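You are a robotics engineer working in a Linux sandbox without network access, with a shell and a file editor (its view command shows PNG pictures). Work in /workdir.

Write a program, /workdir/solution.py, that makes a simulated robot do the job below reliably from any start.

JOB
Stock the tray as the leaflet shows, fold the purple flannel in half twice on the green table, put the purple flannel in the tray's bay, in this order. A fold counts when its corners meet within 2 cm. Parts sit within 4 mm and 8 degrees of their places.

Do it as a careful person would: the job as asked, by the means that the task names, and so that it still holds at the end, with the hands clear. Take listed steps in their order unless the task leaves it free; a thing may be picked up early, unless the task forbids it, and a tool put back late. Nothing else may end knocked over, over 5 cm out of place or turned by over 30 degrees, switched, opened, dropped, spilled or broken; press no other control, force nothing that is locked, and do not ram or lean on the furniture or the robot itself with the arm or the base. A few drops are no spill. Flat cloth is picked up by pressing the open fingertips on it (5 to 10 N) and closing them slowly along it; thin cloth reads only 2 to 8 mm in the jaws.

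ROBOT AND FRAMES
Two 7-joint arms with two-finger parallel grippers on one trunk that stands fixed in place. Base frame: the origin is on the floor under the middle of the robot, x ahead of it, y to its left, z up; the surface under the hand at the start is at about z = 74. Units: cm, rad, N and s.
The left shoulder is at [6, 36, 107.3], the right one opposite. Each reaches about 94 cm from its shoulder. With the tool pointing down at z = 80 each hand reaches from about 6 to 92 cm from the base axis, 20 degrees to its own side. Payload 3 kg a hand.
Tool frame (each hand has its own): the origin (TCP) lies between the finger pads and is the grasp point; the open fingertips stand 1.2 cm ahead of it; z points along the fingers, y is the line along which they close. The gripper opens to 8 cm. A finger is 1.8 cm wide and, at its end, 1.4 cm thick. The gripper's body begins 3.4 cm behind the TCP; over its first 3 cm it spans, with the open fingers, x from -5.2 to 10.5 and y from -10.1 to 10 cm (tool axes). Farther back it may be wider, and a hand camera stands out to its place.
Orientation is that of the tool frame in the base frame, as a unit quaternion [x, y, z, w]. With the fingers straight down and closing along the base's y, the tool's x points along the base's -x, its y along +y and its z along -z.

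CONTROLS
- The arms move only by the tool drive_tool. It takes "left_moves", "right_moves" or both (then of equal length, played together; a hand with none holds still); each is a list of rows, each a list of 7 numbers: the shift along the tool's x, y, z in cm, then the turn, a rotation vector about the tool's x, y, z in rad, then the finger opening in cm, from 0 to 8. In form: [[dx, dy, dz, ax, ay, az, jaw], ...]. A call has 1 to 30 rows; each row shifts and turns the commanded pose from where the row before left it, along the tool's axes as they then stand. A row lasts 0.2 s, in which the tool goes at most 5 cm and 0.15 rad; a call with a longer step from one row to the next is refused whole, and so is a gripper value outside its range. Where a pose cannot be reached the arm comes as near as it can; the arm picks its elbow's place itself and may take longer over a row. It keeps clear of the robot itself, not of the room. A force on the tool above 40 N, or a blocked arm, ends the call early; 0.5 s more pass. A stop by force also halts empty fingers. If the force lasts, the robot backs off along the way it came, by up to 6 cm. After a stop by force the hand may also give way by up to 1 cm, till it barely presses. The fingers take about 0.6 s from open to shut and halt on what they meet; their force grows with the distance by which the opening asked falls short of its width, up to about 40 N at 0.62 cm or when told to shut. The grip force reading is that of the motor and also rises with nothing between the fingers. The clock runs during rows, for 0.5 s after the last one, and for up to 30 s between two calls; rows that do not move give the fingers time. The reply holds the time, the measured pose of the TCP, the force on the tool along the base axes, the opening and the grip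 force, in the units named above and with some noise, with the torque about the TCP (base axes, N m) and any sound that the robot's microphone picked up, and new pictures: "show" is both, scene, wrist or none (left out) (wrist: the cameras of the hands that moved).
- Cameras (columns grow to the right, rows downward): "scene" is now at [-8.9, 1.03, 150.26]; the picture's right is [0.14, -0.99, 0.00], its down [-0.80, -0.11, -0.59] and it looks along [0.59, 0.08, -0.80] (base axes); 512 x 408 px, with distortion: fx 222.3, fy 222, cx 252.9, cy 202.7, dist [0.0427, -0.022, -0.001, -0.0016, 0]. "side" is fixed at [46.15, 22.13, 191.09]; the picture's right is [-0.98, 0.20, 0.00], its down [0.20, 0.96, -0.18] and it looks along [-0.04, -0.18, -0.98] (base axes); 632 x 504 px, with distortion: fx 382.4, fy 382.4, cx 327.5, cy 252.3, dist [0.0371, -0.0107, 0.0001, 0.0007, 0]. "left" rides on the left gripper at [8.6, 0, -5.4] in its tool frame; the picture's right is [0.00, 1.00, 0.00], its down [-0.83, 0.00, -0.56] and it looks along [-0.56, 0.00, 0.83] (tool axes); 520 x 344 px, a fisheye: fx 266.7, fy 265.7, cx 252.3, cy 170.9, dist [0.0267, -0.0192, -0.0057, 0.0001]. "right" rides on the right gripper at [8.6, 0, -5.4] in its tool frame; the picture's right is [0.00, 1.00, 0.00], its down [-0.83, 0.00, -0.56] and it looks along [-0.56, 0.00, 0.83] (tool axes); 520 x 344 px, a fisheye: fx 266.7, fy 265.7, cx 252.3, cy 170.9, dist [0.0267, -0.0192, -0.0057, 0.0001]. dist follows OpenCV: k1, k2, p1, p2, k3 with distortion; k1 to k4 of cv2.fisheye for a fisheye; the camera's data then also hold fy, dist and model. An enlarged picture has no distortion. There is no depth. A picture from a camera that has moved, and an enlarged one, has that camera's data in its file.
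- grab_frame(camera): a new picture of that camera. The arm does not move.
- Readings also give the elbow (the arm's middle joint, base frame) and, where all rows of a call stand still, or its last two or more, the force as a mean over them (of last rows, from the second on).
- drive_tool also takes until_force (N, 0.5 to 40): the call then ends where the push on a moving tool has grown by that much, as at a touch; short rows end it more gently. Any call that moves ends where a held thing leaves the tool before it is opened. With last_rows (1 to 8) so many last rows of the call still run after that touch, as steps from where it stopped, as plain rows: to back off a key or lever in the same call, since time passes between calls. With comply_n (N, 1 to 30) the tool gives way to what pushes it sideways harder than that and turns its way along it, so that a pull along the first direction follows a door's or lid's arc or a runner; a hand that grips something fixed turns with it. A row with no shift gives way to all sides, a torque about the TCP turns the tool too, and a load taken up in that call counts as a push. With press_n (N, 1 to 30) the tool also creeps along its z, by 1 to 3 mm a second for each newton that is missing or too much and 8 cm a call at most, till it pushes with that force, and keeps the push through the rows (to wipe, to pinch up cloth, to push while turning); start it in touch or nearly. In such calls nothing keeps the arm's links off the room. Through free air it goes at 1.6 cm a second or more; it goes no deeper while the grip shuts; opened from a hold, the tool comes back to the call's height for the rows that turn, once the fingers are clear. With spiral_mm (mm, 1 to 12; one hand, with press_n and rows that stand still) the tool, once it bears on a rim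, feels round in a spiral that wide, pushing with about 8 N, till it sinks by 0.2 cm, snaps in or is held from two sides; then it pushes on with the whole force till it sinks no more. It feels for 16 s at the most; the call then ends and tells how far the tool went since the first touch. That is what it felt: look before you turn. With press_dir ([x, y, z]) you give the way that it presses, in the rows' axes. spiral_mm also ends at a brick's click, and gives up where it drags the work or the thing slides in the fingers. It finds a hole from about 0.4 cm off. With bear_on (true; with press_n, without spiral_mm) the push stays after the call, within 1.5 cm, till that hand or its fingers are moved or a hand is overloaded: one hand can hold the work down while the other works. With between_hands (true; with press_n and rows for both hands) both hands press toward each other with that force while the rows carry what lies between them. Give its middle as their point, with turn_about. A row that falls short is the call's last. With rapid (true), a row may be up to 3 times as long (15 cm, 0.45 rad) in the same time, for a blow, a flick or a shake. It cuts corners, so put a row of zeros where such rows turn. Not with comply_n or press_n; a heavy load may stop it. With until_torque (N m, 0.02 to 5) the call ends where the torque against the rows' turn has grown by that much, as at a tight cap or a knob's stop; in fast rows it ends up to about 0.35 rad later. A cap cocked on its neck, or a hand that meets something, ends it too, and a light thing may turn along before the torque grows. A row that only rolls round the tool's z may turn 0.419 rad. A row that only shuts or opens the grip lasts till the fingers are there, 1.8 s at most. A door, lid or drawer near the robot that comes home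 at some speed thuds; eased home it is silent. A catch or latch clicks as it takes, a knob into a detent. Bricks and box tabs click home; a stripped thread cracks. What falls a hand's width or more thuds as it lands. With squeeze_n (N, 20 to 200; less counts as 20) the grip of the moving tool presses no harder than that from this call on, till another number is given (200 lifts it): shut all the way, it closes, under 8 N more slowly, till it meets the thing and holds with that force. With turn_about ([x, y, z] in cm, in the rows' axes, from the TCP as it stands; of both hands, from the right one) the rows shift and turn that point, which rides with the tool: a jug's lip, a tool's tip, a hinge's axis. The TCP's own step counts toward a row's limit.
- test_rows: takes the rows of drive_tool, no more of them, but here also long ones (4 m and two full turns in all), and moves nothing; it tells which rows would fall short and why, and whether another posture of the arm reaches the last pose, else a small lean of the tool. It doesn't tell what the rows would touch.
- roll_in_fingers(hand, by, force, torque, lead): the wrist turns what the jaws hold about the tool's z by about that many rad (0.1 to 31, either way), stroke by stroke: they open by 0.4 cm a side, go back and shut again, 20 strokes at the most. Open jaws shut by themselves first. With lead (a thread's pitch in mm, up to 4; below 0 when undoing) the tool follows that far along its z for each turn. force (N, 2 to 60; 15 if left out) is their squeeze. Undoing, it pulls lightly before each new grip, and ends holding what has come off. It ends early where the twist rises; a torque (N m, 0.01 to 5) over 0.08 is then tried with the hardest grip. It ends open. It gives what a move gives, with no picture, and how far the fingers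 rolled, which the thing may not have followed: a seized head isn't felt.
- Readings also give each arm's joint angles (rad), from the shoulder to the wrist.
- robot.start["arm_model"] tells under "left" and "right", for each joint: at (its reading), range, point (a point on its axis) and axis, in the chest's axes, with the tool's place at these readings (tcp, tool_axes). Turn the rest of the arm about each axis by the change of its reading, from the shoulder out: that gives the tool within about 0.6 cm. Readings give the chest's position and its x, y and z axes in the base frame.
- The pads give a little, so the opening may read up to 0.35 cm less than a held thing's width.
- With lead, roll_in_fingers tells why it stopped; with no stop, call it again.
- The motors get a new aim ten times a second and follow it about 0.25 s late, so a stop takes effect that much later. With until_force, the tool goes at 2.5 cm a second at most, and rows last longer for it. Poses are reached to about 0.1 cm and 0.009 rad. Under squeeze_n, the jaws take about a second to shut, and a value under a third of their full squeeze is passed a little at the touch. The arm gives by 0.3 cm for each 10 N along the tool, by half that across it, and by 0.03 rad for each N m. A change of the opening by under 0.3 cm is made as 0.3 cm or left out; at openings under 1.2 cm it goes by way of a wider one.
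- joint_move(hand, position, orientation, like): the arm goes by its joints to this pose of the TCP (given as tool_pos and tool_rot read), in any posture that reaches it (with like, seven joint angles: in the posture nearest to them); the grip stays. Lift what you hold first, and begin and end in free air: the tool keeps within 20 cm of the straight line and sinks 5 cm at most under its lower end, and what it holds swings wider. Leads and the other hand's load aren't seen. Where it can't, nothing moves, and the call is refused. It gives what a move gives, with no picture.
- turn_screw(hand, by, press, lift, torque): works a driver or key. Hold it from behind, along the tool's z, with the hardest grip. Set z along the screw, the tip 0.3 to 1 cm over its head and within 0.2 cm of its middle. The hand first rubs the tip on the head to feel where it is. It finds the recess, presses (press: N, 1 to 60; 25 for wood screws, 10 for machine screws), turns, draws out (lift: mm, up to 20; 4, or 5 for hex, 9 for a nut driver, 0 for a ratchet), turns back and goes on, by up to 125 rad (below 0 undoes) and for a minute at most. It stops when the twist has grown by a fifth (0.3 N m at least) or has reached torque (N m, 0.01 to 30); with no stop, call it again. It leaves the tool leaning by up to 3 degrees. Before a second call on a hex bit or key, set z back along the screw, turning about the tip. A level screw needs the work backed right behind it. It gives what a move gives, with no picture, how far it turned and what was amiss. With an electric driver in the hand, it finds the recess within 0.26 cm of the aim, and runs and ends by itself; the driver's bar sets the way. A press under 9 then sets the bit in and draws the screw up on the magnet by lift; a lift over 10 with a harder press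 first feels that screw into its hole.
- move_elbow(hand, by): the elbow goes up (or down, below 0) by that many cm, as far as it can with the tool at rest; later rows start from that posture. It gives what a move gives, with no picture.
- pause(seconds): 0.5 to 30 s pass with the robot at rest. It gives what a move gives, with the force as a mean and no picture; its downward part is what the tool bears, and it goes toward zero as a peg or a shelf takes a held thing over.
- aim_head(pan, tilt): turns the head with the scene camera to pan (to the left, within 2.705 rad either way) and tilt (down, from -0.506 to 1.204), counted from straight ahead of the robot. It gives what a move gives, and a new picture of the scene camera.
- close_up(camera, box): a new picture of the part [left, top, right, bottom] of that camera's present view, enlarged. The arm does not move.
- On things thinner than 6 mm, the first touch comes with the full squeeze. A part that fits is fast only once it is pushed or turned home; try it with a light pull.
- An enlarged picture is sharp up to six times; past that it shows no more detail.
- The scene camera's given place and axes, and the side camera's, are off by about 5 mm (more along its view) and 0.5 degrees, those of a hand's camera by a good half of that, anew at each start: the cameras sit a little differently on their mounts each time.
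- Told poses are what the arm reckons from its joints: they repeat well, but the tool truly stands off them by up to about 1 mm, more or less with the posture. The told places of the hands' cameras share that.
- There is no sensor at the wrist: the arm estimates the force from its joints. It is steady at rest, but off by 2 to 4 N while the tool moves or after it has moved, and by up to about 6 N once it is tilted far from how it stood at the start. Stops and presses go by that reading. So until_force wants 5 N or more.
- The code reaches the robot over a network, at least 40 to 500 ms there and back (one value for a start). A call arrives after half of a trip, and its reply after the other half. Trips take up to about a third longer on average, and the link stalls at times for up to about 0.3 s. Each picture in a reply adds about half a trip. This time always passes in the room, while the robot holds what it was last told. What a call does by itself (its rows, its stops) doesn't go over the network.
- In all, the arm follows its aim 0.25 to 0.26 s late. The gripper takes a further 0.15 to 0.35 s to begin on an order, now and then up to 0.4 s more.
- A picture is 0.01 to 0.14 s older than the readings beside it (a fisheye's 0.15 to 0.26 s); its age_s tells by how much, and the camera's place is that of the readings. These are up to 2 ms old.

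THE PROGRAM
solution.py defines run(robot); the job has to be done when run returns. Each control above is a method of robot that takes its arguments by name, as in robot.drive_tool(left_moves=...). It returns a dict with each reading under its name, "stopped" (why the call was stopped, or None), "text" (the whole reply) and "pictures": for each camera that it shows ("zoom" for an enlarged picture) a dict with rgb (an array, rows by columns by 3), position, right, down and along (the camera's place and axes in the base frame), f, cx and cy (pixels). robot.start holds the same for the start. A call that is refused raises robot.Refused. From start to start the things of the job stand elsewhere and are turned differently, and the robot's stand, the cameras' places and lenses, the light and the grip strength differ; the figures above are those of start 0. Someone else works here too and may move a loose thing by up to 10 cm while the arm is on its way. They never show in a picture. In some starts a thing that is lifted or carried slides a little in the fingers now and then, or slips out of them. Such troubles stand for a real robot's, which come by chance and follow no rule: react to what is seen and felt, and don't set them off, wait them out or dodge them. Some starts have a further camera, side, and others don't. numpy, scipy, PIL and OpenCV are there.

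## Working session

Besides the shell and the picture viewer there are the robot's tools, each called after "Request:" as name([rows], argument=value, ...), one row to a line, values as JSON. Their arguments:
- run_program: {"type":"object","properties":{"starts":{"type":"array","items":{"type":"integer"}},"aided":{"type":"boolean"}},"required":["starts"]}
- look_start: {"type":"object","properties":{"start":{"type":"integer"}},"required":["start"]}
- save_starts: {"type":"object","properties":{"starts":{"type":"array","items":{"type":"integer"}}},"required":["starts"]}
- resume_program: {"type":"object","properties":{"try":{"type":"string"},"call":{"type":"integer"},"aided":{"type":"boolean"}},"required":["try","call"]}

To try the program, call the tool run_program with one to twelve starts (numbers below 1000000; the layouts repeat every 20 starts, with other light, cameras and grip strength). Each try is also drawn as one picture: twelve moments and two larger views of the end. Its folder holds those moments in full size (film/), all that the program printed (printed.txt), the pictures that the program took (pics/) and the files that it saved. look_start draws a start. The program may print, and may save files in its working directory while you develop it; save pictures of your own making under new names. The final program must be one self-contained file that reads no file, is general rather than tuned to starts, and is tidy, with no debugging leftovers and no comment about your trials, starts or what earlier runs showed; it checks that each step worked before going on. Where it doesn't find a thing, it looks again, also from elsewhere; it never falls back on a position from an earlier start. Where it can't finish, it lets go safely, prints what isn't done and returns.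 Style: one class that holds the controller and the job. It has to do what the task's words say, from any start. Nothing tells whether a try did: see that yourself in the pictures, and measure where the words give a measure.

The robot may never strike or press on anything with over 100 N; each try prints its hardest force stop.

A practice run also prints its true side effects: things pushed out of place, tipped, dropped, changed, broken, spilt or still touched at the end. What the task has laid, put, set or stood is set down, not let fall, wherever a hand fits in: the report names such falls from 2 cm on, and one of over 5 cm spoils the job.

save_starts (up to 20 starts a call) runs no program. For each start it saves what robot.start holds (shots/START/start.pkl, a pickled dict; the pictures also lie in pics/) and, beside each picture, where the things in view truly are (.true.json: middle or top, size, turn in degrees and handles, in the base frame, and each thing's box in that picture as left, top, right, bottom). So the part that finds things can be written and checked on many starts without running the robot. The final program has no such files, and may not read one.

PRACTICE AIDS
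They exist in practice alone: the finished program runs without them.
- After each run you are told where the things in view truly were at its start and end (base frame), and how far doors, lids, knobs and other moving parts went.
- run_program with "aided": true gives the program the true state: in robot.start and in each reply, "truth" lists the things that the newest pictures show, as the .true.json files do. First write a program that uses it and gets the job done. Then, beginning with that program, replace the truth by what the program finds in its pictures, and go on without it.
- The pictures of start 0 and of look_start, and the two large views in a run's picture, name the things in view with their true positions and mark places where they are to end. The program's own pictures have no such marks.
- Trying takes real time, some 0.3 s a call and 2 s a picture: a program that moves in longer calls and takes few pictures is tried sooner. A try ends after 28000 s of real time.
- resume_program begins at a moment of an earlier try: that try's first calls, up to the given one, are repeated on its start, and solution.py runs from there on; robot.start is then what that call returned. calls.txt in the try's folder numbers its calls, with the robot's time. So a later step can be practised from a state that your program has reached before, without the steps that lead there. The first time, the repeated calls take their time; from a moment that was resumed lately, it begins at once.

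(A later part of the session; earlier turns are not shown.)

View /workdir/v/a.png

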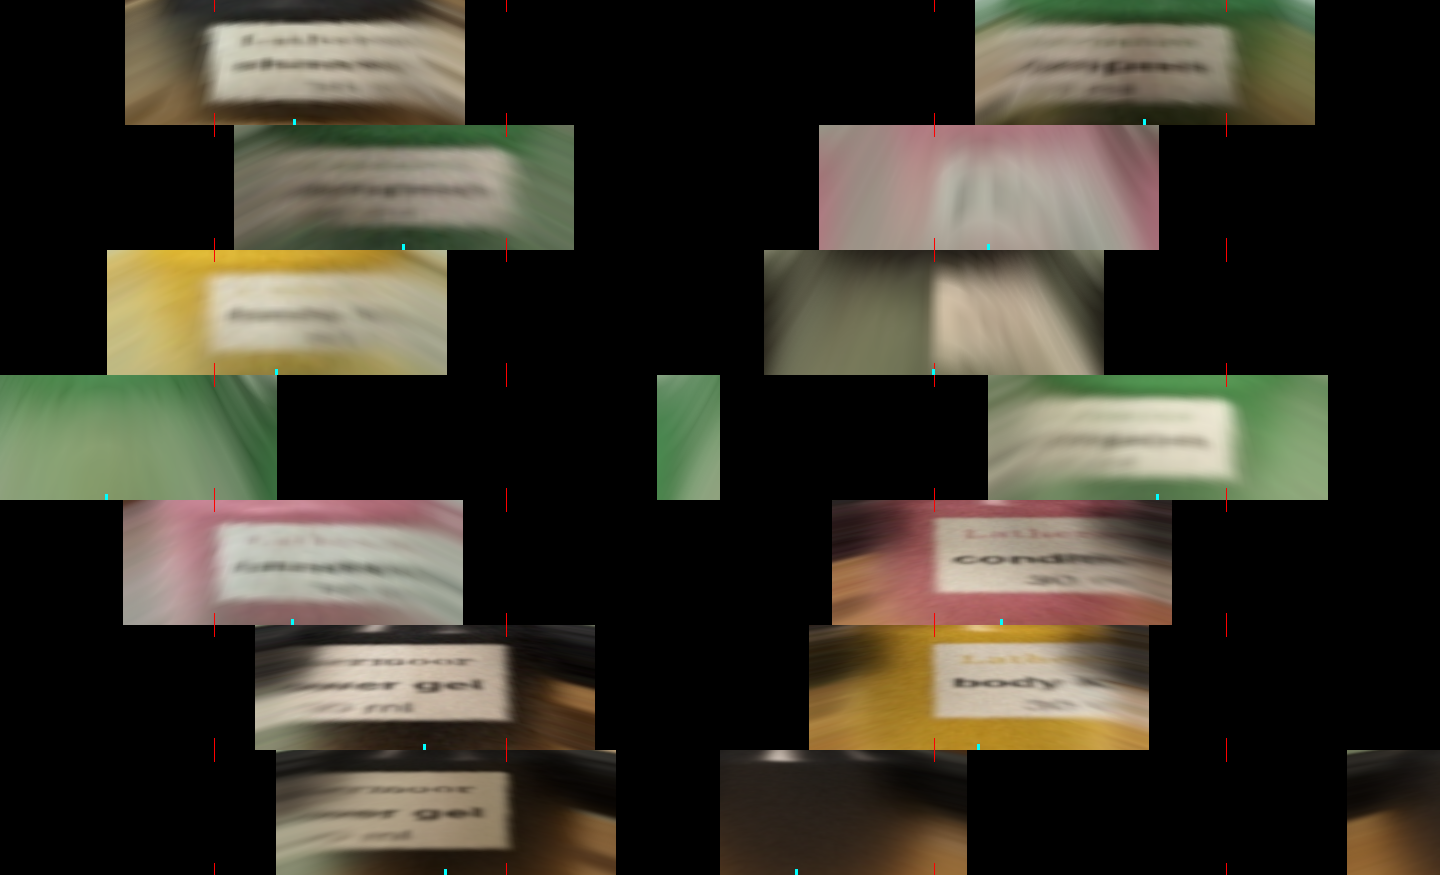

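```bash
cd /workdir; ls; wc -l src/*; cat build.py ed.py; cat src/a_vision.py
```

```text
base.py
build.py
cam.py
cv.py
dv.py
e1.py
e10.py
e11.py
e12.py
e2.py
e3.py
e4.py
e5.py
e6.py
e7.py
e8.py
e9.py
ed.py
fitlib.py
g1.py
g2.py
g3.py
g4.py
g5.py
lab.pkl
m.py
m_cloth.py
mont.py
p1.py
p2.py
p3.py
p4.py
p5.py
p6.py
p7.py
p8.py
pics
runs
shots
solution.py
src
start0
summ.py
t1.py
t10.py
t11.py
t12.py
t13.py
t2.py
t3.py
t4.py
t5.py
t6.py
t7.py
t8.py
t9.py
tt.py
v
  106 src/a2_cloth.py
  546 src/a_vision.py
   77 src/b_plan.py
  553 src/c_job.py
  297 src/d_cloth.py
    9 src/e_main.py
   43 src/z_debug.py
 1631 total
import sys,re,glob
final='final' in sys.argv; main=[a for a in sys.argv[1:] if a.endswith('.py')]
F=['src/a_vision.py','src/a2_cloth.py','src/b_plan.py','src/c_job.py','src/d_cloth.py',main[0] if main else 'src/e_main.py']+([] if final else ['src/z_debug.py'])
import os
s=''.join(open(f).read() for f in F if os.path.exists(f))
if final: s=''.join(l for l in s.splitlines(True) if '#DBG' not in l)
open('solution.py','w').write(s);compile(s,'solution.py','exec');print(len(s.splitlines()),'lines')
def sub(f,a,b):
    f='/workdir/src/'+f;s=open(f).read();assert s.count(a)==1,(f,a[:60],s.count(a));open(f,'w').write(s.replace(a,b))
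"""Stocks the welcome tray as the leaflet shows, folds the flannel twice and lays it in the tray's bay.

Lengths are in cm and angles in degrees; a pose is a 4x4 matrix, in the base frame unless said otherwise.
"""
import itertools
from types import SimpleNamespace

import cv2
import numpy as np
from numpy.linalg import inv, norm
from scipy.ndimage import gaussian_filter1d, maximum_filter1d
from scipy.optimize import linear_sum_assignment
from scipy.spatial.transform import Rotation

TABLE = 74.0
UP = np.array([0.0, 0.0, 1.0])


# ---------------------------------------------------------------- geometry

def unit(v):
    v = np.asarray(v, float)
    return v / (norm(v, axis=-1, keepdims=True) + 1e-12)


def heading(v):
    return np.degrees(np.arctan2(v[1], v[0]))


def bearing(angle):
    return np.array([np.cos(np.radians(angle)), np.sin(np.radians(angle))])


def wrap(angle, about=0.0, period=360.0):
    return (angle - about + period / 2) % period - period / 2 + about


def at(xy, z):
    """The point or points xy at the height z."""
    xy = np.asarray(xy, float)[..., :2]
    return np.concatenate([xy, np.full(xy.shape[:-1] + (1,), z)], -1)


def grid(*axes):
    return np.stack(np.meshgrid(*axes, indexing='ij'), -1).astype(float)


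def span(half, step):
    return np.arange(-round(half / step), round(half / step) + 1) * step


def pose(place=(0, 0, 0), turn=(0, 0, 0)):
    X = np.eye(4)
    X[:3, :3] = Rotation.from_rotvec(np.radians(turn)).as_matrix()
    X[:3, 3] = place
    return X


def standing(xy, yaw, z=TABLE):
    return pose(at(xy, z), (0, 0, yaw))


def apply(X, points):
    return np.asarray(points, float) @ X[:3, :3].T + X[:3, 3]


def raised(X, by):
    return pose((0, 0, by)) @ X


def tilt_of(X):
    return np.degrees(np.arccos(np.clip(X[2, 2], -1, 1)))


def apart(A, B):
    """The distance and the angle between two poses."""
    return norm(A[:3, 3] - B[:3, 3]), np.degrees(Rotation.from_matrix(A[:3, :3].T @ B[:3, :3]).magnitude())


def hand_pose(place, yaw, lean=(0, 0)):
    """Fingers down, the hand camera looking toward yaw, then the fingertips swung by the level vector lean."""
    return pose(place, (lean[1], -lean[0], 0)) @ pose(turn=(0, 0, yaw)) @ pose(turn=(0, 180, 0))


def yaw_and_lean(X):
    lean = unit(X[:2, 2]) * (180 - tilt_of(X))
    return heading(-(pose(turn=(-lean[1], lean[0], 0)) @ X)[:3, 0]), lean


def ring(a, b, corner, z, count=32):
    """A level rectangle of half sides a and b with rounded corners; a circle when all three are equal."""
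    u = bearing((np.arange(count) + 0.5) * 360 / count).T
    return at(np.sign(u) * (np.array([a, b]) - corner) + corner * u, z)


def disc(radius, z):
    return ring(radius, radius, radius, z)


def trace(corners, count, closed=True):
    """Evenly spaced points along a polygon, with their tangents."""
    corners = np.asarray(corners, float)
    if closed:
        corners = np.vstack([corners, corners[:1]])
    steps = np.diff(corners, axis=0)
    ends = np.cumsum(norm(steps, axis=1))
    way = (np.arange(count) + 0.5) / count * ends[-1]
    side = np.searchsorted(ends, way)
    tangents = unit(steps)[side]
    return corners[side + 1] - (ends[side] - way)[:, None] * tangents, tangents


def joined(lines):
    return np.vstack([line[0] for line in lines]), np.vstack([line[1] for line in lines])


def box_distance(box, points):
    X, low, high = box
    local = apply(inv(X), points)
    return norm(np.maximum(np.maximum(low - local, local - high), 0), axis=-1)


def hidden(eye, points, boxes, margin=0.15):
    """Which points lie in or behind one of the boxes (pose, low corner, high corner), seen from eye."""
    covered = np.zeros(points.shape[:-1], bool)
    for X, low, high in boxes:
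        start = apply(inv(X), eye)
        ray = apply(inv(X), points) - start + 1e-9
        a, b = (np.array(low) - margin - start) / ray, (np.array(high) + margin - start) / ray
        enter, leave = np.minimum(a, b).max(-1), np.maximum(a, b).min(-1)
        covered |= (enter < leave) & (enter < 1) & (leave > 0)
    return covered


# ---------------------------------------------------------------- the things of the job

def make_shape(pieces, rims, half, height):
    """A part: convex pieces and top rims about the middle of its foot; its long side or label points along x."""
    pieces = [np.vstack(rings) for rings in pieces]
    wall = [ring(half[0], half[1], min(half[1], 0.8 if half[0] > half[1] else 9), z, 16)
            for z in np.linspace(0, height, int(height) + 2)]
    return SimpleNamespace(pieces=pieces, rims=rims, half=half, height=height, round=half[0] == half[1],
                           low=np.array([-half[0], -half[1], 0]), high=np.array([*half, height]),
                           middle=np.array([0, 0, height / 2]), skin=np.vstack(wall))


BOTTLE = make_shape([[disc(1.25, 0), disc(1.32, 0.1), disc(1.32, 6), disc(1, 6.7)], [disc(1, 6.7), disc(1, 8)]],
                    [disc(1, 8)], (1.33, 1.33), 8)
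TUMBLER = make_shape([[disc(2.45, 0), disc(2.7, 8)]], [disc(2.7, 8), disc(2.44, 8)], (2.7, 2.7), 8)
DISH = make_shape([[ring(3.5, 2.3, 0.8, 0), ring(3.65, 2.45, 0.9, 0.25), ring(3.7, 2.5, 0.9, 2)]],
                  [ring(3.7, 2.5, 0.9, 2), ring(3.44, 2.24, 0.65, 2)], (3.7, 2.5), 2)
SOAP = make_shape([[ring(2.8 - inset, 1.8 - inset, 0.6 - inset, z) for inset, z in
                    ((0.45, 0), (0.13, 0.13), (0, 0.45), (0, 1.95), (0.13, 2.27), (0.45, 2.4))]], [], (2.8, 1.8), 2.4)
BOTTLES = ('yellow', 'black', 'pink', 'green')
SHAPES = {**dict.fromkeys(BOTTLES, BOTTLE), 'tumbler': TUMBLER, 'dish': DISH, 'soap': SOAP}
LABEL_ARC, LABEL_RADIUS, LABEL_LOW, LABEL_HIGH = 73, 1.35, 2.5, 5.5

# The tray's frame lies under its middle, with x from the front to the back and the bottles' holes toward +y.
FLOOR, DECK, WALL = 0.6, 2.2, 2.8
HOLES = [(x, 15.1) for x in (-8.1, -2.7, 2.7, 8.1)]
TUMBLER_HOLE, RECESS, BAY = (5.2, 8.1), (-5.0, 8.12), (0.0, -7.15)
TRAY_EDGES = joined(
    [trace(disc(1.43, DECK) + at(hole, 0), 20) for hole in HOLES]
    + [trace(disc(2.6, DECK) + at(TUMBLER_HOLE, 0), 32),
       trace(ring(3.82, 2.64, 0, 1.4, 4) + at(RECESS, 0), 28),
       trace(at([(-10.9, 17.9), (10.9, 17.9), (10.9, 4)], DECK), 28, closed=False),
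       trace(at([(-11, 3), (-11, -18), (11, -18), (11, 3)], WALL), 45, closed=False),
       trace(at([(-10.45, -17), (-10.45, 3.05), (10, 3.05)], WALL), 28, closed=False),
       trace(at([(-10.9, 12.4), (0, 12.4), (0, 3.8)], DECK), 28, closed=False)])
TRAY_BLOCKS = (((-11, 12.4, 0), (11, 18, DECK)), ((0, 3, 0), (11, 12.4, DECK)), ((-11, 3, 0), (0, 12.4, 1.4)))
TRAY_SKIN = np.vstack([trace(at([(-11, 3.4), (-11, -18), (11, -18), (11, 3.4)], WALL), 90)[0],
                       at(grid(span(11, 1), np.arange(13, 18.5)), DECK).reshape(-1, 3),
                       at(grid(np.arange(12), np.arange(4, 13)), DECK).reshape(-1, 3),
                       at(grid(np.arange(-11, 0), np.arange(4, 13)), 1.4).reshape(-1, 3)])

# The leaflet's frame lies at the middle of its foot, with x toward its back; FACE turns that frame into its face.
FACE = pose(turn=(0, 28, 0))
FACE_HALF, FACE_HEIGHT = 21.0, 29.8
FACE_CORNERS = apply(FACE, [(0, FACE_HALF, 0), (0, -FACE_HALF, 0), (0, -FACE_HALF, FACE_HEIGHT),
                            (0, FACE_HALF, FACE_HEIGHT)])
LEAFLET_SKIN = apply(FACE, grid([0], span(FACE_HALF, 1.5), np.linspace(0, FACE_HEIGHT, 21)).reshape(-1, 3))

SIDE = 30.0
OUTLINE_STEP = 0.2

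# Mean and spread of log(red / green), log(blue / green) and log(brightness), each taken relative to the table's.
COLOURS = {
    'table': ((0, 0, -0.1), (0.04, 0.05, 0.45)),
    'yellow': ((0.26, -0.9, 0.15), (0.07, 0.25, 0.4)),
    'black': ((0.07, 0.06, -1.25), (0.07, 0.1, 0.4)),
    'pink': ((0.5, 0.18, 0.15), (0.15, 0.08, 0.35)),
    'green': ((-0.45, -0.38, -0.35), (0.17, 0.13, 0.45)),
    'tumbler': ((-0.35, 0.35, -0.6), (0.22, 0.16, 0.8)),
    'dish': ((0.11, 0.08, 0.25), (0.04, 0.05, 0.3)),
    'soap': ((0.19, -0.12, 0.35), (0.04, 0.06, 0.28)),
    'wood': ((0.35, -0.4, -0.1), (0.09, 0.14, 0.55)),
    'flannel': ((0.38, 0.6, -0.5), (0.12, 0.17, 0.7)),
    'floor': ((0.6, -0.08, -0.6), (0.12, 0.1, 0.45)),
}
TABLE_COLOUR = np.array([-0.11, -0.15, 5.0], np.float32)


def hand_boxes(X, gap):
    """Boxes around the fingers, then the palm, then the rest of a hand at X."""
    boxes = []
    for wide, thick, near, far in ((0.95, 1.5, -0.6, 1.2), (1.05, 2.1, -1.8, -0.6), (1.1, 2.7, -3.4, -1.8)):
        boxes.append((X, (-wide, gap / 2, near), (wide, gap / 2 + thick, far)))
        boxes.append((X, (-wide, -gap / 2 - thick, near), (wide, -gap / 2, far)))
    return boxes + [(X, (-3.2, -10.2, -12), (3.2, 10.2, -3.4)), (X, (-5.2, -5, -22), (5.2, 5, -3.4)),
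                    (X, (0, -5, -12), (10.5, 5, -3.4))]


# ---------------------------------------------------------------- pictures

def log_colour(rgb):
    level = np.log(np.asarray(rgb, np.float32) + 6)
    return np.stack([level[..., 0] - level[..., 1], level[..., 2] - level[..., 1], level.max(-1)], -1)


def relative_colour(view):
    """The picture's colours relative to that of the green table, which takes the camera's cast out."""
    colour = log_colour(cv2.GaussianBlur(view.rgb, (0, 0), 0.6))
    points = at(grid(np.arange(35, 100), np.arange(-70, 60)), TABLE)
    on_table = sample(colour, project(view, points))[in_sight(view, points)]
    table = TABLE_COLOUR
    for colours, width in ((on_table, (0.1, 0.22, 0.9)), (on_table, (0.05, 0.08, 0.6)), (colour, (0.04, 0.07, 0.5))):
        green = colours[(abs(colours - table) < width).all(-1)]
        if len(green) > 100:
            table = np.median(green, axis=0)
    return colour - table


def colour_maps(colour):
    """For each colour of the job, how likely each pixel is to show it."""
    odds = {name: np.exp(-0.5 * (((colour - np.float32(mean)) / np.float32(spread)) ** 2).sum(-1))
            for name, (mean, spread) in COLOURS.items()}
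    total = sum(odds.values()) + 0.003
    return {name: odd / total for name, odd in odds.items()}


def make_view(picture, mount, boxes=()):
    """mount is the camera's true offset and turn from its told place; boxes are what stands in its way."""
    rgb = np.ascontiguousarray(picture['rgb'], np.uint8)
    view = SimpleNamespace(picture=picture, rgb=rgb, mount=mount, boxes=list(boxes),
                           tone=cv2.GaussianBlur(np.sqrt(rgb.astype(np.float32) / 255 + 0.01), (0, 0), 0.8))
    view.eye = camera_frame(view)[0]
    view.colour = relative_colour(view)
    view.colours = colour_maps(view.colour)
    return view


def camera_frame(view):
    told = np.array([view.picture[axis] for axis in ('right', 'down', 'along')], float)
    return view.picture['position'] + view.mount[:3] @ told, pose(turn=view.mount[3:])[:3, :3] @ told


def project(view, points):
    eye, axes = camera_frame(view)
    x, y, z = np.moveaxis((np.asarray(points, float) - eye) @ axes.T, -1, 0)
    lens = view.picture
    k = lens.get('dist')
    if lens.get('model') == 'fisheye':
        r = np.hypot(x, y) + 1e-9
        t = np.minimum(np.arctan2(r, z), 1.4)
        scale = t * (1 + t ** 2 * (k[0] + t ** 2 * (k[1] + t ** 2 * (k[2] + t ** 2 * k[3])))) / r
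        a, b = x * scale, y * scale
    else:
        a, b = x / np.maximum(z, 0.1), y / np.maximum(z, 0.1)
        if k is not None:
            r2 = np.minimum(a * a + b * b, 3)
            scale = 1 + r2 * (k[0] + r2 * (k[1] + r2 * k[4]))
            a, b = (a * scale + 2 * k[2] * a * b + k[3] * (r2 + 2 * a * a),
                    b * scale + k[2] * (r2 + 2 * b * b) + 2 * k[3] * a * b)
    return np.stack([lens['cx'] + lens['f'] * a, lens['cy'] + lens.get('fy', lens['f']) * b], -1)


def sample(image, pixels):
    rows = pixels.reshape(-1, pixels.shape[-2], 2).astype(np.float32)
    values = cv2.remap(image, rows, None, cv2.INTER_LINEAR, borderMode=cv2.BORDER_REPLICATE)
    return values.reshape(pixels.shape[:-1] + image.shape[2:])


def in_picture(view, pixels):
    return ((pixels > 4) & (pixels < np.array(view.rgb.shape[1::-1]) - 5)).all(-1)


def in_sight(view, points, boxes=()):
    return in_picture(view, project(view, points)) & ~hidden(view.eye, points, view.boxes + list(boxes))


def share(view, name, points, boxes=()):
    """How likely the view shows that colour at each point; zero where it can't see the point."""
    return sample(view.colours[name], project(view, points)) * in_sight(view, points, boxes)


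def pixels_and_normals(view, points, tangents):
    pixels = project(view, points)
    along = unit(project(view, points + 0.05 * tangents) - pixels)
    return pixels, np.stack([-along[:, 1], along[:, 0]], 1)


def nearest_edges(view, points, tangents, reach):
    """For points of a line, the picture's edge within reach pixels across it: places, normals and weights."""
    pixels, normals = pixels_and_normals(view, points, tangents)
    offsets = span(reach + 1, 0.5)
    across = pixels[:, None] + offsets[None, :, None] * normals[:, None]
    along = normals[:, None, ::-1] * (1, -1)
    profile = sum(sample(view.tone, across + step * along) for step in (-1.5, 0, 1.5)) / 3
    slope = norm(profile[:, 2:] - profile[:, :-2], axis=-1)
    before, here, after, offsets = slope[:, :-2], slope[:, 1:-1], slope[:, 2:], offsets[2:-2]
    merit = here * np.exp(-0.5 * (offsets / reach) ** 2) * (here >= before) * (here >= after)
    best = np.arange(len(points)), merit.argmax(1)
    bend = np.minimum(before[best] - 2 * here[best] + after[best], -1e-6)
    shift = offsets[best[1]] + np.clip(0.25 * (before[best] - after[best]) / bend, -0.5, 0.5)
    return pixels + shift[:, None] * normals, normals, np.minimum(here[best] / 0.03, 1) * (merit[best] > 0)


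def fit_edges(views, lines, place, spread, reaches, boxes=()):
    """Robust least squares of a model's lines on the edges in the views.

    place(x) gives the model's pose for the parameters x, which are expected at zero within spread, and
    lines(view, pose) its lines. Returns x and the share of the lines in sight that found their edge.
    """
    spread = np.array(spread, float)
    x, support = np.zeros(len(spread)), 0.0
    for reach in reaches:
        X = place(x)
        matches = []
        for view in views:
            points, tangents = lines(view, X)
            seen = in_sight(view, apply(X, points), boxes)
            if seen.sum() > 5:
                points, tangents = points[seen], tangents[seen]
                matches.append((view, points, *nearest_edges(view, apply(X, points), tangents @ X[:3, :3].T, reach)))
        if not matches:
            return x, 0.0

        def misses(trial):
            Y = place(trial)
            return np.concatenate([((project(m[0], apply(Y, m[1])) - m[2]) * m[3]).sum(1) for m in matches])

        strength, miss = np.concatenate([m[4] for m in matches]), misses(x)
        slopes = np.stack([(misses(x + step) - miss) * 100 for step in np.diag(spread) / 100], 1)
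        change = np.zeros(len(x))
        for _ in range(6):
            weight = strength / (1 + ((miss + slopes @ change) / (0.3 * reach)) ** 2)
            change = -np.linalg.solve(slopes.T @ (weight[:, None] * slopes) + np.eye(len(x)),
                                      slopes.T @ (weight * miss) + x / spread)
        x = x + change * spread
        support = (strength * (abs(misses(x)) < 1.2)).sum() / max(len(miss), 30)
    return x, support


def fit_flat(views, lines, X, reaches, spread=(0.5, 0.5, 4), boxes=()):
    """Fits the place and yaw of a thing that rests at about X."""
    def place(x):
        return pose(X[:3, 3] + at(x, 0), (0, 0, x[2])) @ pose(-X[:3, 3]) @ X

    x, support = fit_edges(views, lines, place, spread, reaches, boxes)
    return place(x), support


def search(view, lines, poses, shifts, colour=None, middle=None, boxes=()):
    """Tries each pose with each shift; returns the best by contrast across its lines and colour within them."""
    best = (-1.0, poses[0])
    step = np.sort(norm(shifts - shifts[0], axis=1))[1]
    for X in poses:
        points, tangents = lines(view, X)
        points, tangents = apply(X, points), tangents @ X[:3, :3].T
        seen = ~hidden(view.eye, points, view.boxes + list(boxes))
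        if seen.sum() < 10:
            continue
        points, tangents = points[seen], tangents[seen]
        across = pixels_and_normals(view, points, tangents)[1]
        across *= max(1.2, 0.7 * step * view.picture['f'] / norm(points.mean(0) - view.eye))
        pixels = project(view, points + shifts[:, None])
        merit = np.minimum(norm(sample(view.tone, pixels + across) - sample(view.tone, pixels - across), axis=-1)
                           / 0.15, 1)
        if colour:
            inner = 0.75 * points + 0.25 * apply(X, middle) + shifts[:, None]
            merit = 0.6 * merit + 0.4 * sample(view.colours[colour], project(view, inner))
        inside = in_picture(view, pixels)
        merit = (merit * inside).sum(1) / np.maximum(inside.sum(1), 0.6 * len(seen))
        if merit.max() > best[0]:
            best = (merit.max(), pose(shifts[merit.argmax()]) @ X)
    return best


def level_shifts(half, step):
    return at(grid(span(half, step), span(half, step)).reshape(-1, 2), 0)


def part_lines(shape, label=False):
    """The lines function of a part: its outline, the rims that face the eye and perhaps its label's edges."""
    def lines(view, X):
        eye = apply(inv(X), view.eye)
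        look = unit(shape.middle - eye)
        plane = np.linalg.svd(look[None])[2][1:]

        def flat(points):
            return ((points - eye) @ plane.T / ((points - eye) @ look)[:, None] * 1000).astype(np.float32)

        found, nearer = [], []
        for piece in sorted(shape.pieces, key=lambda piece: norm(piece.mean(0) - eye)):
            hull = piece[cv2.convexHull(flat(piece), returnPoints=False).ravel()]
            points, tangents = trace(hull, int(np.clip(8 * np.ptp(piece, axis=0).max(), 24, 56)))
            free = [all(cv2.pointPolygonTest(other, tuple(map(float, p)), False) < 0 for other in nearer)
                    for p in flat(points)]
            found.append((points[free], tangents[free]))
            nearer.append(flat(hull))
        found += [trace(rim, 28) for rim in shape.rims if eye[2] > rim[0, 2] + 0.5]
        if label:
            arc = LABEL_RADIUS * bearing(np.linspace(-LABEL_ARC, LABEL_ARC, 20)).T
            points, tangents = trace(np.vstack([at(arc, LABEL_LOW), at(arc[::-1], LABEL_HIGH)]), 60)
            facing = (unit(points[:, :2]) * unit(eye[:2] - points[:, :2])).sum(1) > 0.35
            found.append((points[facing], tangents[facing]))
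        return joined(found)
    return lines


def tray_lines(view, X):
    return TRAY_EDGES


def label_votes(view, X, boxes=()):
    """For each whole degree, how well the view agrees with the label of the bottle at X facing that way."""
    angles = np.arange(360.0)
    around = LABEL_RADIUS * bearing(angles).T

    def band(heights):
        points = apply(X, np.stack([at(around, z) for z in heights]))
        return np.median(sample(view.tone, project(view, points)), axis=0), in_sight(view, points, boxes).all(0)

    (paper, paper_seen), (bare, bare_seen) = band(np.linspace(4.4, 5.3, 10)), band(np.linspace(5.68, 5.9, 3))
    facing = (unit(around) * unit(apply(inv(X), view.eye)[:2] - around)).sum(1) > 0.35
    vote = np.clip(((paper - bare).max(1) - 0.07) / 0.04, -1, 1) * (facing & paper_seen & bare_seen)
    return np.where(abs(wrap(angles[:, None] - angles)) < LABEL_ARC, 1, -1) @ vote


def label_turn(votes):
    """The turn that the votes ask for, and how far off it may be."""
    likely = np.flatnonzero(votes >= votes.max() - 4)
    turn = heading(bearing(likely).sum(1))
    return turn, abs(wrap(likely - turn)).max()


def resting_poses(shape, xy, z, fallen):
    """The ways in which a part can rest with its middle over xy."""
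    if not fallen:
        return [standing(xy, yaw, z) for yaw in ([0] if shape.round else range(0, 180, 10))]
    if shape.round:
        return [standing(xy, yaw, z + shape.half[1]) @ pose(turn=(0, 90, 0)) @ pose(-shape.middle)
                for yaw in range(0, 360, 12)]
    return [standing(xy, yaw, z + shape.half[1]) @ pose(turn=(90, 0, 0)) @ pose(-shape.middle)
            for yaw in range(0, 180, 10)]


def colour_spots(view, name, centre, half, boxes=()):
    """Places on the table, best first, where the view shows a patch of that part's colour and size."""
    shape, cell = SHAPES[name], 0.4
    points = at(grid(span(half[0], cell), span(half[1], cell)) + centre[:2], TABLE + 0.6 * shape.height)
    pixels, seen = project(view, points), in_sight(view, points, boxes)
    own = sample(view.colours[name], pixels) * seen
    ground = sample(view.colours['table'] + view.colours['wood'] + view.colours['flannel'], pixels)
    size = 0.6 * shape.half[1] / cell
    merit = ((cv2.GaussianBlur(own, (0, 0), size) - cv2.GaussianBlur(own, (0, 0), 3.5 * size))
             * np.minimum(cv2.GaussianBlur(ground, (0, 0), 3 / cell) / 0.5, 1))
    peaks = np.argwhere((merit == cv2.dilate(merit, np.ones((15, 15), np.uint8))) & (merit > 0.08))
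    return [points[tuple(peak)][:2] for peak in sorted(peaks, key=lambda peak: -merit[tuple(peak)])[:3]]


def fit_part(view, name, X, boxes=()):
    """The merit, from 0 to 1, and the fitted pose of a part that rests at about X."""
    shape = SHAPES[name]
    X, support = fit_flat([view], part_lines(shape), X, (5, 4, 3, 2), (0.4, 0.4, 4), boxes)
    merit = search(view, part_lines(shape), [X], level_shifts(0.1, 0.1), name, shape.middle, boxes)[0]
    return (merit + support) / 2, X


def match_part(view, name, xy, z, fallen=False, boxes=()):
    """Like fit_part for a part that rests near xy, turned in any way."""
    shape = SHAPES[name]
    lines = part_lines(shape)
    X = search(view, lines, resting_poses(shape, xy, z, fallen), level_shifts(2.1, 0.3), name, shape.middle, boxes)[1]
    X = search(view, lines, [X], level_shifts(0.4, 0.1), name, shape.middle, boxes)[1]
    return fit_part(view, name, X, boxes)


def find_tray(view):
    """Fits the tray's edges to the largest patch of wood, which glare may make as pale as the soap."""
    cell = 0.4
    points = at(grid(np.arange(15, 110, cell), np.arange(-70, 75, cell)), TABLE + DECK)
    wood = np.uint8(share(view, 'wood', points) + share(view, 'soap', points) > 0.4)
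    wood = cv2.morphologyEx(wood, cv2.MORPH_CLOSE, np.ones((3, 3), np.uint8))
    count, labels, stats, _ = cv2.connectedComponentsWithStats(
        cv2.morphologyEx(wood, cv2.MORPH_OPEN, np.ones((13, 13), np.uint8)))
    if count < 2:
        return None
    patch = points[labels == 1 + stats[1:, cv2.CC_STAT_AREA].argmax()][:, :2]
    centre, _, angle = cv2.minAreaRect(np.float32(patch))
    poses = [standing(centre, angle + quarter + turn) for quarter in (0, 90, 180, 270) for turn in span(8, 2)]
    X, support = fit_flat([view], tray_lines, search(view, tray_lines, poses, level_shifts(8, 0.5))[1], (3, 2, 2))
    return X if support > 0.4 else None


def find_leaflet(view):
    """Looks for a sheet of the leaflet's size, paler and less green than what lies around it."""
    paper = np.float32((abs(view.colour - (0.17, 0.04, 0.2)) < (0.11, 0.17, 0.7)).all(-1))
    edge, tangents = trace(FACE_CORNERS, 40)
    outward = np.cross(FACE[:3, 0], tangents)
    outward *= np.sign((edge - edge.mean(0)) @ outward[0])[0]
    best = (0.35, None)
    feet = at(grid(np.arange(45, 110, 1.2), np.arange(-45, 65, 1.2)).reshape(-1, 1, 2), TABLE)
    for yaw in span(36, 4):
        inner, outer = (sample(paper, project(view, feet + apply(pose(turn=(0, 0, yaw)), edge + way * outward)))
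                        for way in (-0.9, 1.5))
        merit = (inner - outer).mean(1)
        if merit.max() > best[0]:
            best = (merit.max(), standing(feet[merit.argmax(), 0], yaw))
    if best[1] is None:
        return None
    return fit_flat([view], lambda view, X: trace(FACE_CORNERS, 80), best[1], (3, 2), (1, 1, 3))[0]


def read_leaflet(view, leaflet):
    """The bottles from the front hole to the back one, by the dots in the leaflet's drawing from above."""
    points = apply(leaflet @ FACE, grid([0], span(FACE_HALF, 0.1), np.arange(0, FACE_HEIGHT, 0.1))[0])
    colour = log_colour(sample(view.rgb, project(view, points)))
    colour -= np.median(colour[colour[..., 2] > np.percentile(colour[..., 2], 60)], axis=0)
    brown = np.uint8((colour[..., 0] > 0.15) & (colour[..., 1] < -0.25))
    brown = cv2.morphologyEx(cv2.morphologyEx(brown, cv2.MORPH_CLOSE, np.ones((5, 5), np.uint8)),
                             cv2.MORPH_OPEN, np.ones((3, 3), np.uint8))
    count, _, stats, _ = cv2.connectedComponentsWithStats(brown)
    if count < 2:
        return None
    front, right, depth, width, _ = stats[1 + stats[1:, cv2.CC_STAT_AREA].argmax()]
    if abs(width / depth - 36 / 22) > 0.2:
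        return None
    dots = []
    for x, y in HOLES:
        row, column = int(right + (y + 18) / 36 * width), int(front + (x + 11) / 22 * depth)
        dots.append(np.median(colour[row - 1:row + 2, column - 1:column + 2].reshape(-1, 3), axis=0))
    inks = np.array([(0.2, -0.75, -0.4), (0, 0, -1.7), (0.5, 0.1, -0.4), (-0.5, -0.4, -1)])
    cost = norm((np.array(dots)[:, None] - inks) * (1, 1, 0.5), axis=-1)
    chosen = linear_sum_assignment(cost)[1]
    return [BOTTLES[i] for i in chosen] if cost[range(4), chosen].max() < 0.6 else None
```

```bash
cd /workdir; cat src/b_plan.py
```

```text
# ---------------------------------------------------------------- the robot's reach and grasps

SHOULDERS = {'left': np.array([6, 36, 107.3]), 'right': np.array([6, -36, 107.3])}
MID_ROLL = {'left': -45, 'right': 45}
PARKED = {'left': hand_pose((35, 65, 112), 0), 'right': hand_pose((35, -65, 112), 0)}
OVER_PARTS = TABLE + 10
HOVER = pose((0, 0, -7.5))
NUDGES = ((0, 0), (-0.13, 0), (0.13, 0), (0, 0), (0, 0.13), (0, -0.13), (-0.26, 0), (0.26, 0), (0, 0),
          (-0.15, 0.2), (-0.15, -0.2), (0.15, 0.2), (0.15, -0.2))


def wrist_roll(hand, X):
    """The hand's yaw, counted from the direction of the arm, within the last joint's range."""
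    return wrap(yaw_and_lean(X)[0] - heading(X[:3, 3] - SHOULDERS[hand]), MID_ROLL[hand])


def reach_margin(hand, X):
    """How far the pose, and the way up from it, lie within the arm's reach; below zero if they don't."""
    arm = X[:3, 3] - 20.7 * X[:3, 2] - SHOULDERS[hand]
    wrist = arm - 8.8 * unit(np.cross(X[:3, 2], np.cross(UP, arm)))
    return min(norm((*wrist[:2], max(wrist[2], 0))) - 22, 70.3 - norm(wrist),
               (150 - abs(wrist_roll(hand, X) - MID_ROLL[hand])) / 5)


def corners_of(boxes):
    return np.vstack([apply(X, list(itertools.product(*zip(low, high)))) for X, low, high in boxes])


def route(hand, start, end, height):
    """Poses from start to end: up to the height, round the shoulder with the wrist in its range, and down."""
    shoulder = SHOULDERS[hand][:2]
    ends = [np.array([norm(X[:2, 3] - shoulder), heading(X[:2, 3] - shoulder), max(X[2, 3], height),
                      wrist_roll(hand, X), *yaw_and_lean(X)[1]]) for X in (start, end)]
    count = int(max(apart(start, end)[0] / 4.2, abs(ends[1][1] + ends[1][3] - ends[0][1] - ends[0][3]) / 8)) + 2
    return [hand_pose(at(shoulder + radius * bearing(azimuth), z), azimuth + roll, lean)
            for radius, azimuth, z, roll, *lean in np.linspace(*ends, count)] + [end]


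def grasp_family(point, yaws, width, opening, pitches, final=False):
    """Grasps as poses of the tool in the part's frame. Only final ones may take the part to its place."""
    return [SimpleNamespace(width=width, opening=opening, pitch=pitch, final=final and pitch == 0,
                            pose=hand_pose(point, yaw, pitch * bearing(yaw)) @ pose((0, 0, -0.4 * (pitch > 60))))
            for yaw in yaws for pitch in pitches]


PITCHES = (0, -22, 22, 35, 75)
GRASPS = {
    **dict.fromkeys(BOTTLES, grasp_family((0, 0, 5.3), range(0, 360, 10), 2.62, 4.2, PITCHES, True)),
    'tumbler': grasp_family((0, 0, 6.5), range(0, 360, 15), 5.2, 7.0, PITCHES, True),
    'dish': (grasp_family((-3.57, 0, 2.15), (90, -90), 0.25, 2.2, (0,), True)
             + grasp_family((3.57, 0, 2.15), (90, -90), 0.25, 2.2, (0,), True)
             + grasp_family((-3.57, 0, 2.3), (90, -90), 0.25, 2.2, (-22, 22))
             + grasp_family((3.57, 0, 2.3), (90, -90), 0.25, 2.2, (-22, 22))
             + grasp_family((0, 0, 1.8), (0, 180), 4.95, 6.6, PITCHES[:4])),
    'soap': (grasp_family((0, 0, 2.2), (0, 180), 3.52, 5.2, (0,), True)
             + grasp_family((0, 0, 1.8), (0, 180), 3.52, 5.2, PITCHES[:4])
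             + grasp_family((0, 0, 1.8), (90, -90), 5.52, 7.2, PITCHES)),
}

# By the number of layers: how far in from the rim the inner finger lands, the opening, the roll and the TCP's height.
PINCHES = {1: (4.0, 4.5, 0, TABLE + 1.35), 2: (4.0, 4.7, 7, TABLE + 1.55), 4: (5.5, 6.3, 12, TABLE + 2.02)}
SPAN = 25.0


def pinch_pose(tip, inward, yaw, layers):
    """The pose in which the open fingers straddle the flannel's rim; they close along inward, looking about yaw."""
    bite, opening, roll, z = PINCHES[layers]
    return hand_pose(at(tip + (bite - opening / 2) * inward, z), wrap(heading(inward) + 90, yaw, 180), roll * inward)


def within_reach(hand, place, yaw, lean=(0, 0)):
    """The hand's pose there, leaning from or toward the shoulder as far as its reach needs."""
    outward = unit(np.array(place[:2]) - SHOULDERS[hand][:2])
    poses = [hand_pose(place, yaw, lean + extra * outward) for extra in sorted(range(-24, 29, 4), key=abs)]
    return max(poses, key=lambda X: min(reach_margin(hand, X), 1.5))
```

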